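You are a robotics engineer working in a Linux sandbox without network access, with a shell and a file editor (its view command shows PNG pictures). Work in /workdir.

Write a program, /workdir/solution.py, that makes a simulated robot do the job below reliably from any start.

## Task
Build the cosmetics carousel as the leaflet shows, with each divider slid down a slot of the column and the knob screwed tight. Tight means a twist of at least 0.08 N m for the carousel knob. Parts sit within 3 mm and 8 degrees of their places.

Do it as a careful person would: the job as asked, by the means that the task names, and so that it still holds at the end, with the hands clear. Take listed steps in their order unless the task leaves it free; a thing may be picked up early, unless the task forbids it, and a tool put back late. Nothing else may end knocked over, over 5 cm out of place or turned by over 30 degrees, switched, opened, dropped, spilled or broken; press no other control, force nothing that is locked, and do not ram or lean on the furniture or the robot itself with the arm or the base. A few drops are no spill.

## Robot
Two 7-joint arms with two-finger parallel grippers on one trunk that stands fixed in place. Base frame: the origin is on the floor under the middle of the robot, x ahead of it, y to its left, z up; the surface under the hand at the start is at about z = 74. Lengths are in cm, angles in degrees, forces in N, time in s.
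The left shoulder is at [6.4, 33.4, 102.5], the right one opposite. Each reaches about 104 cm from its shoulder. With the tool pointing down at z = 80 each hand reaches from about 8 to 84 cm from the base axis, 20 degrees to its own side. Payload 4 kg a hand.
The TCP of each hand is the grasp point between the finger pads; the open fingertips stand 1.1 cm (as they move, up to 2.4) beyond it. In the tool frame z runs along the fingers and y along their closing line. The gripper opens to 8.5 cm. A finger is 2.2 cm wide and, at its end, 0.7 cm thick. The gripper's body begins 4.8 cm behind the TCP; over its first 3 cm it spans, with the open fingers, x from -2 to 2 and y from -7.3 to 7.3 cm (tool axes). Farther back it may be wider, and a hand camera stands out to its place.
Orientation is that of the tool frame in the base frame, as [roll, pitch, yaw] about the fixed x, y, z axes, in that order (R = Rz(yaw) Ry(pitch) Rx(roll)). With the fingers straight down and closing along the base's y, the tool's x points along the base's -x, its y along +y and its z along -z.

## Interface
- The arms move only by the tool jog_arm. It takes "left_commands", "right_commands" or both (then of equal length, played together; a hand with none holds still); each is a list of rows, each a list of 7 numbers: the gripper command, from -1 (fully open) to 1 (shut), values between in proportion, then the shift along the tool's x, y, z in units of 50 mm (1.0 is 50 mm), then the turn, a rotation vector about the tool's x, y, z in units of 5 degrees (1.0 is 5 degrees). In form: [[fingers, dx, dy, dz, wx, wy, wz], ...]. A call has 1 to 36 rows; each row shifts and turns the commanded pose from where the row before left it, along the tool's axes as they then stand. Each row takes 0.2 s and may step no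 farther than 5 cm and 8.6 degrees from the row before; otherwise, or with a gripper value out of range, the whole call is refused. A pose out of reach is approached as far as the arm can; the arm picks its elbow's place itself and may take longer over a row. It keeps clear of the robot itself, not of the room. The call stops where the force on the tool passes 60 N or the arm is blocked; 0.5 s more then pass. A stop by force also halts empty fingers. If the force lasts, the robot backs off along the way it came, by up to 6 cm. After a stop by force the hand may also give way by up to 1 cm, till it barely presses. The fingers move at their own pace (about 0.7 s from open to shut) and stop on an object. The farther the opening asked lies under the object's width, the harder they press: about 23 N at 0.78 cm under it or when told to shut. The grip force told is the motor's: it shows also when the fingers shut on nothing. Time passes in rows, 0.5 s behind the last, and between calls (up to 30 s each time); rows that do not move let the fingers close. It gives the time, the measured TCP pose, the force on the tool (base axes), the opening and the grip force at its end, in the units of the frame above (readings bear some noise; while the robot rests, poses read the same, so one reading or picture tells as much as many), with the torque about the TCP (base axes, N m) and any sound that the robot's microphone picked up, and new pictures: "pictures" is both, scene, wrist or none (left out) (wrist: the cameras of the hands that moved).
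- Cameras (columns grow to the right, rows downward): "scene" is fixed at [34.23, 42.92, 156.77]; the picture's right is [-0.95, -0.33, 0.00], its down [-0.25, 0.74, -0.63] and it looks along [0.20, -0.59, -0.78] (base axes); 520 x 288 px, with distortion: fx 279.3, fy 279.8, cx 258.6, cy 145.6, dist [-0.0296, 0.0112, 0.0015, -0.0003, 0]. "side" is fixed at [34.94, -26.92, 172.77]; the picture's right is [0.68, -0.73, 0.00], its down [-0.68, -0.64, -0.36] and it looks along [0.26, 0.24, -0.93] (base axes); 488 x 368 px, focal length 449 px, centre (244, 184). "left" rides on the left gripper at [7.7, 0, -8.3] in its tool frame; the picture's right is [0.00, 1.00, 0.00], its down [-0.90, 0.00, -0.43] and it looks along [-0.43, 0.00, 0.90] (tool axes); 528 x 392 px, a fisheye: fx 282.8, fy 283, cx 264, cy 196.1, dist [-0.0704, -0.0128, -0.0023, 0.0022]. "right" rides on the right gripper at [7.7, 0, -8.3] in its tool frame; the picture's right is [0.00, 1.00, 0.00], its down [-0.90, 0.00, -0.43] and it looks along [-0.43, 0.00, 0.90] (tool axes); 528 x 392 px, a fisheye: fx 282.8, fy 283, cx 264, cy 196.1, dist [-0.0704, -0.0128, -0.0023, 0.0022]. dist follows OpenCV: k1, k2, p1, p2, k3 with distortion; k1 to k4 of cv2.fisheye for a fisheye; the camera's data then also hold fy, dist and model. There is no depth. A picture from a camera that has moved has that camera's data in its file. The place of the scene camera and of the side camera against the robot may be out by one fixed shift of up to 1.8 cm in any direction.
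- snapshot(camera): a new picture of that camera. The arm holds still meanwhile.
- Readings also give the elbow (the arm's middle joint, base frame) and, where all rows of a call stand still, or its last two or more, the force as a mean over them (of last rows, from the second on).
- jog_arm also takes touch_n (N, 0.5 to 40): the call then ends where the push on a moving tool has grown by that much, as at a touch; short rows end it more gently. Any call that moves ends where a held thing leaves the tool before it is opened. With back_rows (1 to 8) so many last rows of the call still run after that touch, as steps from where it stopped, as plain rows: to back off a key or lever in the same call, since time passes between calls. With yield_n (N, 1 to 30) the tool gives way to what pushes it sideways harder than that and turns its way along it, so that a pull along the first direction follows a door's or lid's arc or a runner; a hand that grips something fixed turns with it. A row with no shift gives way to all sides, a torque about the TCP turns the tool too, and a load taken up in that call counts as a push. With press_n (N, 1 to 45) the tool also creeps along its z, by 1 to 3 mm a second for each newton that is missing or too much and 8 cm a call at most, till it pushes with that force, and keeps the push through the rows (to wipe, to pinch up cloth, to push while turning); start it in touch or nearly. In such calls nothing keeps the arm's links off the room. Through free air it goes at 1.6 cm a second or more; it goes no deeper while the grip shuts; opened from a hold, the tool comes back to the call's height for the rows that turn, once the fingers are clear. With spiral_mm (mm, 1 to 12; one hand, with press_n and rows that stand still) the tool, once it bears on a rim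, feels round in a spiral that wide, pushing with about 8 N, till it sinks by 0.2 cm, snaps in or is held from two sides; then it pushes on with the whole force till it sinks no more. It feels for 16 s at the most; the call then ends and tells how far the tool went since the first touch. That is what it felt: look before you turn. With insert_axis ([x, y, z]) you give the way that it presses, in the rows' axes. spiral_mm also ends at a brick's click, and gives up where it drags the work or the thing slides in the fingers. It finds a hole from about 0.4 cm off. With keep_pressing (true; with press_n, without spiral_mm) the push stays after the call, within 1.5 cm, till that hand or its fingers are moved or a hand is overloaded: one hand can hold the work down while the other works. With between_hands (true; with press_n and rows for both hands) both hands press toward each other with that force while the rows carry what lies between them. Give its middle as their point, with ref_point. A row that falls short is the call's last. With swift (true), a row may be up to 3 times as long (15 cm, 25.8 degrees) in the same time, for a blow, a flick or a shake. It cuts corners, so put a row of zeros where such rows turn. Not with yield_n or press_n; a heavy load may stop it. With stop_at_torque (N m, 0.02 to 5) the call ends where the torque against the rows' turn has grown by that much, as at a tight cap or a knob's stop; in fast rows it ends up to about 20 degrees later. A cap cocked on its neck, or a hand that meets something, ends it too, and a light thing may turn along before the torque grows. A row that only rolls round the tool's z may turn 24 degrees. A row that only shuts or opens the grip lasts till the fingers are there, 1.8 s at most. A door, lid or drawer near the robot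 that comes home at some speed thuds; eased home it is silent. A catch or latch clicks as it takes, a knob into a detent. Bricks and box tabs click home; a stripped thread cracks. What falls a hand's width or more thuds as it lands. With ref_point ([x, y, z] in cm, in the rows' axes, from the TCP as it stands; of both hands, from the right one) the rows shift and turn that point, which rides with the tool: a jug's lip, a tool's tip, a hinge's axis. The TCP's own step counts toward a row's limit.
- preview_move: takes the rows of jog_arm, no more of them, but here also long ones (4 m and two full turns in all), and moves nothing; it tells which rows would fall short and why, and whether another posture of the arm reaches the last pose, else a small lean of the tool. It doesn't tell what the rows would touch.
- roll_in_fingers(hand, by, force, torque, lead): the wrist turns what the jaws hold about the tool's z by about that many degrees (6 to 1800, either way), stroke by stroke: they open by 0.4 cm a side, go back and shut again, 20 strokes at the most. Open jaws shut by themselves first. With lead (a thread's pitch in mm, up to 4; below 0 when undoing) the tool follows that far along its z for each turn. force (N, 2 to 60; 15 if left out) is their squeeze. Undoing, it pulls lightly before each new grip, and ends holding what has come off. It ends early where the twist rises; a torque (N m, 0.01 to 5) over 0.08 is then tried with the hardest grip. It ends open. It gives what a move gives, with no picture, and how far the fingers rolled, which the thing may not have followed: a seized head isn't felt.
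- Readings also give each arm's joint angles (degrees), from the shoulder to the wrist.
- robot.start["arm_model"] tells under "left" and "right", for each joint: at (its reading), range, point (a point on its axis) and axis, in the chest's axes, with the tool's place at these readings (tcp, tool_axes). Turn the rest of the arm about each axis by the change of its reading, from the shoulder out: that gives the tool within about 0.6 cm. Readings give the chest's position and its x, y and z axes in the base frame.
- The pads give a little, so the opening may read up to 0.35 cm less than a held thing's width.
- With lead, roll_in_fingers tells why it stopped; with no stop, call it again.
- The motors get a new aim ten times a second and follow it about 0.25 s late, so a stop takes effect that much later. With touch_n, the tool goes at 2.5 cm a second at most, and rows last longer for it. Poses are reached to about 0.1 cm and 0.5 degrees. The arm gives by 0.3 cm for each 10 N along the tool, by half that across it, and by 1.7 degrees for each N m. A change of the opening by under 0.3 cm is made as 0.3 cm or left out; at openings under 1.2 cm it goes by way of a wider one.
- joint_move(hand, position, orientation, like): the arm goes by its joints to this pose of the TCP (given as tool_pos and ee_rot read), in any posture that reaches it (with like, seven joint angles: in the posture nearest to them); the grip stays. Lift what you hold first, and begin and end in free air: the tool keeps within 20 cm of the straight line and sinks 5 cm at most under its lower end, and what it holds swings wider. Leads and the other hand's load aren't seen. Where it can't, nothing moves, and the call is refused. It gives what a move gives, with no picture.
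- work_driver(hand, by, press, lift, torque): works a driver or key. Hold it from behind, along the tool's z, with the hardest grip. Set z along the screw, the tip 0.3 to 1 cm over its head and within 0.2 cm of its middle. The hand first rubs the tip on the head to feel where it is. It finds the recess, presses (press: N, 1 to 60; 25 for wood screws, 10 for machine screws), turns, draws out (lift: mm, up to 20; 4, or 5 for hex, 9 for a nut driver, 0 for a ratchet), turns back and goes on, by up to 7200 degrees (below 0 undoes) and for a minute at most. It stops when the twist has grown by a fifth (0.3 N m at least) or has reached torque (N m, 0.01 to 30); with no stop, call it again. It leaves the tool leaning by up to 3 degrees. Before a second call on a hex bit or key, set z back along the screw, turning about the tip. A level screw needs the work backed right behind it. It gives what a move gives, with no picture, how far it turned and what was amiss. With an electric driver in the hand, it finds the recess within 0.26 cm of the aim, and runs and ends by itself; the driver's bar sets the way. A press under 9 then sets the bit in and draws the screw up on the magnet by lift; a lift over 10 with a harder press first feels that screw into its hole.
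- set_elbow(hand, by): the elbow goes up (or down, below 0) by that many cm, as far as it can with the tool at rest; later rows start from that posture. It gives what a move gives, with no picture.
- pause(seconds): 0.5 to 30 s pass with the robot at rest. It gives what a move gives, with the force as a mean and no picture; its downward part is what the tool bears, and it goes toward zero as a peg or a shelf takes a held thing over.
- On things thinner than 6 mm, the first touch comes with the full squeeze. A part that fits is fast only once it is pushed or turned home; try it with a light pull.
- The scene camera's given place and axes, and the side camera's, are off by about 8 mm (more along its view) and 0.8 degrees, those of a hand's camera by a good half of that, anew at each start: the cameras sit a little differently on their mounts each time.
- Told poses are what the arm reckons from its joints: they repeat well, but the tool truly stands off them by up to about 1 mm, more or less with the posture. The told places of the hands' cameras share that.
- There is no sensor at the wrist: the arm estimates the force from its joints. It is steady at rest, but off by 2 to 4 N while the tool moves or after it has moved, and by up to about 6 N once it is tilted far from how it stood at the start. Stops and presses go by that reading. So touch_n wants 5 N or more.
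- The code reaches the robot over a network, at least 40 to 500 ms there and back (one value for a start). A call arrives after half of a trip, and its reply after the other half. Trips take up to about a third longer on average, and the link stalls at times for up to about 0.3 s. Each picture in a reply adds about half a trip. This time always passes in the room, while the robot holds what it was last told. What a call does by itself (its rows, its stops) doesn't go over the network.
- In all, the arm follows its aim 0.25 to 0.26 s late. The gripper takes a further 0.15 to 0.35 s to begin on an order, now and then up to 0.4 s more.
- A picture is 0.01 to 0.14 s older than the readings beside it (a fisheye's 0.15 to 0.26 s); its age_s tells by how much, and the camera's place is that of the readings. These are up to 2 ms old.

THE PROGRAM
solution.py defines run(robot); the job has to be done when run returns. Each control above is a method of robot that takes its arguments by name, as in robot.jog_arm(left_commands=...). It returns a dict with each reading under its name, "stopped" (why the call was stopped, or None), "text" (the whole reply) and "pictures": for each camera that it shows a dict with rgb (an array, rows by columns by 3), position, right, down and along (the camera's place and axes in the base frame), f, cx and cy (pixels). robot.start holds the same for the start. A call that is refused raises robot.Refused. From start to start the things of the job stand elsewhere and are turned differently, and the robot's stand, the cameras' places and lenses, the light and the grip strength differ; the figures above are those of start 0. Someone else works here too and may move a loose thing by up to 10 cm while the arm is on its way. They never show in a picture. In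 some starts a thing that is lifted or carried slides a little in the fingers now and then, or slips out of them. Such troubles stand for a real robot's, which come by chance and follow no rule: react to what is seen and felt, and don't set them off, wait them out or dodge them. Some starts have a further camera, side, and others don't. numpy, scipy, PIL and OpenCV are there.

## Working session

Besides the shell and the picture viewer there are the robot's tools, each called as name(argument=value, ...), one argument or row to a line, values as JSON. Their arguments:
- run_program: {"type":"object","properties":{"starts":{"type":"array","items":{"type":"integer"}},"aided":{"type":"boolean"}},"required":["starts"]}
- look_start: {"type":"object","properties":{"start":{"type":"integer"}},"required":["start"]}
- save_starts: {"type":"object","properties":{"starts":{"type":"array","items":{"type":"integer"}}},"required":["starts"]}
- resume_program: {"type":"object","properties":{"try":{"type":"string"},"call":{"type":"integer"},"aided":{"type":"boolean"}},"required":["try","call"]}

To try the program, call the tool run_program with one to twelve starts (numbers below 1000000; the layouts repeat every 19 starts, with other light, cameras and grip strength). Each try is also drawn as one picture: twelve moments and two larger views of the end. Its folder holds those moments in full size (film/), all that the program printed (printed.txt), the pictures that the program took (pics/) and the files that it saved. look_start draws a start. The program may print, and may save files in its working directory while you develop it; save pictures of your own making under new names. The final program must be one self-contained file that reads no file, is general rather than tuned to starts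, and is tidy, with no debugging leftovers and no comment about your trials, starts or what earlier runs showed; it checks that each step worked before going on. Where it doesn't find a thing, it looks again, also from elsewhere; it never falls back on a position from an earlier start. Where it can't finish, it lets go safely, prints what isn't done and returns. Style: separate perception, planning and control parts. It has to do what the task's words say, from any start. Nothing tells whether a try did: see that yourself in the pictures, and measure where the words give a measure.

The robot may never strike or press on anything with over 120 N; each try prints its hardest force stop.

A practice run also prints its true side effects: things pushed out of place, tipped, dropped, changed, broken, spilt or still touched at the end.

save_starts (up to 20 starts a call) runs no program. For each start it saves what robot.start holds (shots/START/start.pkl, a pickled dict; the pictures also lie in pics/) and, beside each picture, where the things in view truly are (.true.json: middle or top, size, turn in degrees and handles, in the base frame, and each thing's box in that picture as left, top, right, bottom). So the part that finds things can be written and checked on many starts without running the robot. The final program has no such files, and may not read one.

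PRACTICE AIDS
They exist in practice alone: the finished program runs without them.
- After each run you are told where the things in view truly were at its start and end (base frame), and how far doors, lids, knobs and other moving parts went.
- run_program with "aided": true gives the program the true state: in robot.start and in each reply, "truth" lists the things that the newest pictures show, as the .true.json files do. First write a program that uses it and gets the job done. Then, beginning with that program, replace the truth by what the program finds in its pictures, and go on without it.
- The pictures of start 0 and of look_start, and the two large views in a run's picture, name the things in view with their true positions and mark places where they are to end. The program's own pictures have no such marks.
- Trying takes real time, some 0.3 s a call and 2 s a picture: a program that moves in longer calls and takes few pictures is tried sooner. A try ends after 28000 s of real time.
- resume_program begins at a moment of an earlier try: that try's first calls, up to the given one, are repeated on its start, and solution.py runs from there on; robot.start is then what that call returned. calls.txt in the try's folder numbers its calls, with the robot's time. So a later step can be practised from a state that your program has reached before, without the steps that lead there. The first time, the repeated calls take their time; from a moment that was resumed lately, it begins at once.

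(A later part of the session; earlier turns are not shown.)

View /workdir/v/ends.png

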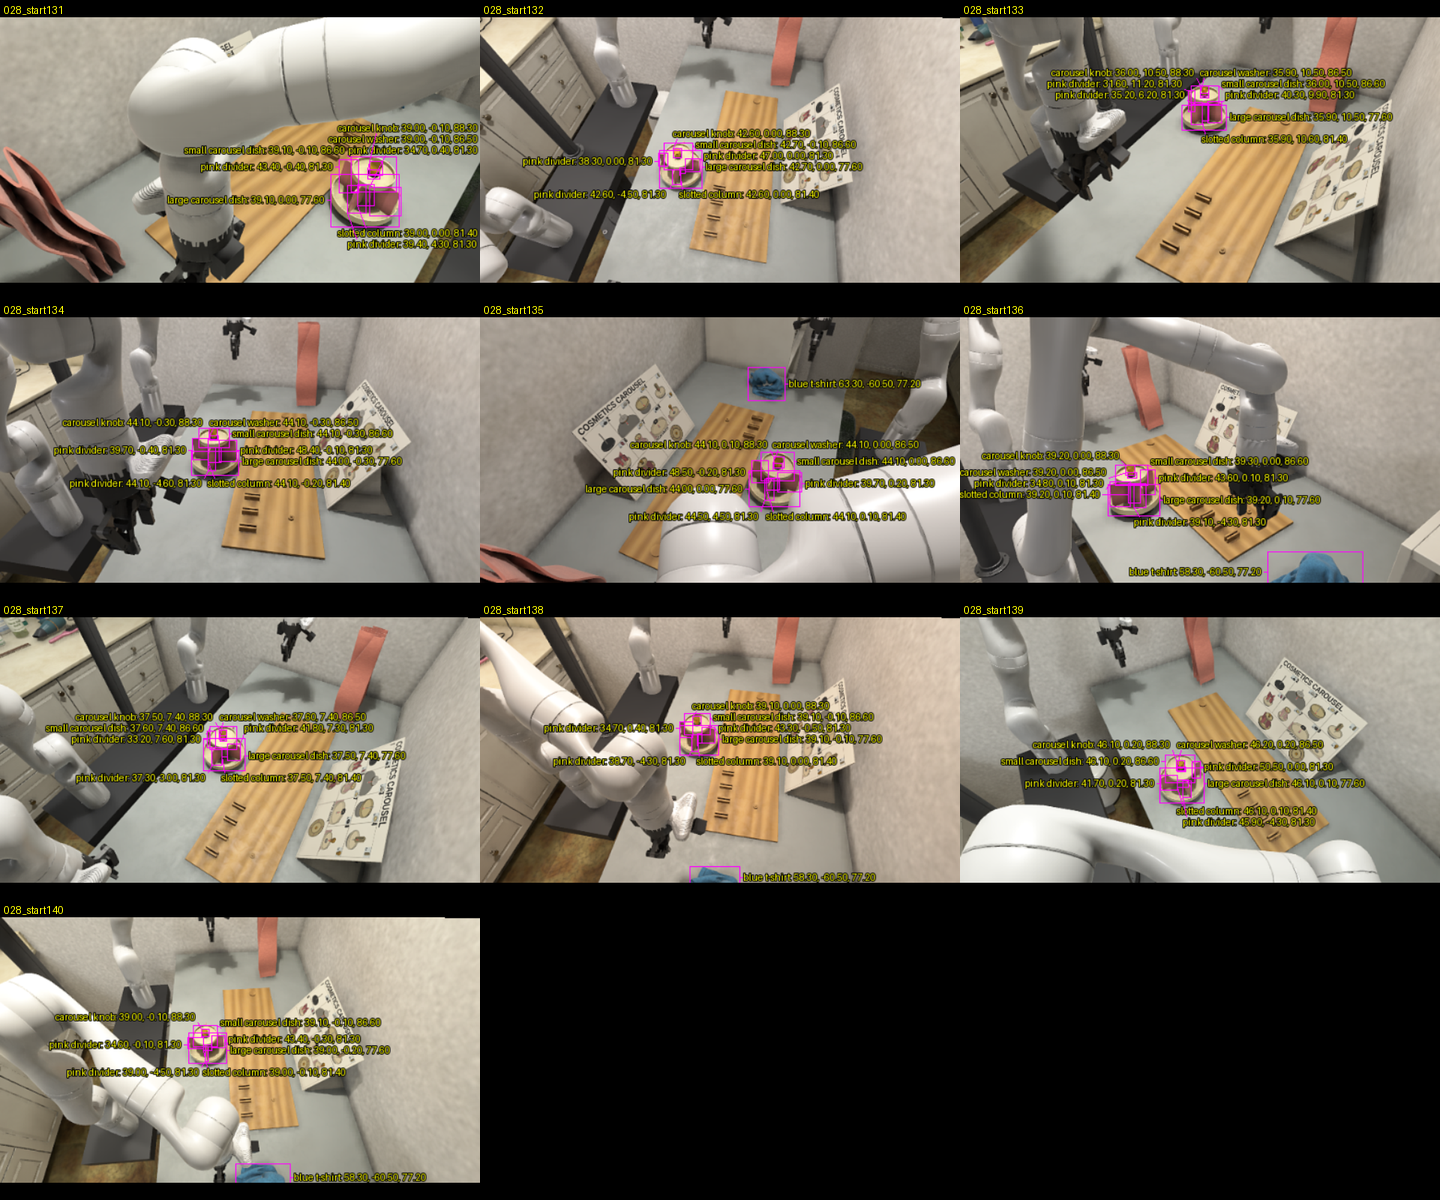

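```bash
cd /workdir; cmp solution.py runs/028_start131/solution.py && echo same; wc -l solution.py; sed -n 1,40p solution.py; grep -n -i -E "truth|debug|trial|todo|open\(|imwrite|imread|pickle|np\.(save|load)|earlier run|start [0-9]|environ" solution.py; grep -n "print(" solution.py; cat runs/028_*/printed.txt | grep -c slipped; grep -l slipped runs/028_*/printed.txt | wc -l
```

```text
same
2399 solution.py
"""Builds the cosmetics carousel: foot, bearing, large dish, column, four dividers, small dish,
washer and knob, in the leaflet's order.

Lengths are in cm, angles in degrees, poses are 4 x 4 matrices in the base frame. The file has
these parts: geometry, models, perception, planning, control, and the job itself.
"""
import collections
import contextlib
import copy
import dataclasses
import functools
import itertools

import cv2
import numpy as np
from scipy import ndimage
from scipy.spatial.transform import Rotation

# ==================================================================================================
# Geometry
# ==================================================================================================

X, Y, UP = np.eye(3)
TOOL_DOWN = np.diag([1.0, -1.0, -1.0])


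def pose(position=(0, 0, 0), rotation=None):
    matrix = np.eye(4)
    matrix[:3, 3] = position
    if rotation is not None:
        matrix[:3, :3] = rotation
    return matrix


def inverse(matrix):
    return pose(-matrix[:3, :3].T @ matrix[:3, 3], matrix[:3, :3].T)


def apply(matrix, points):
    """Moves points by a pose; a stack of poses gives a stack of point sets."""
2300:                print(f"The {name} stands askew and is set anew.")
2358:                print(f"Trouble with the {name}: {trouble}.")
2395:        print(f"Not done: {', '.join(builder.missing())} ({trouble}).")
2397:        print("The carousel is built and its knob is tight.")
9
5
```

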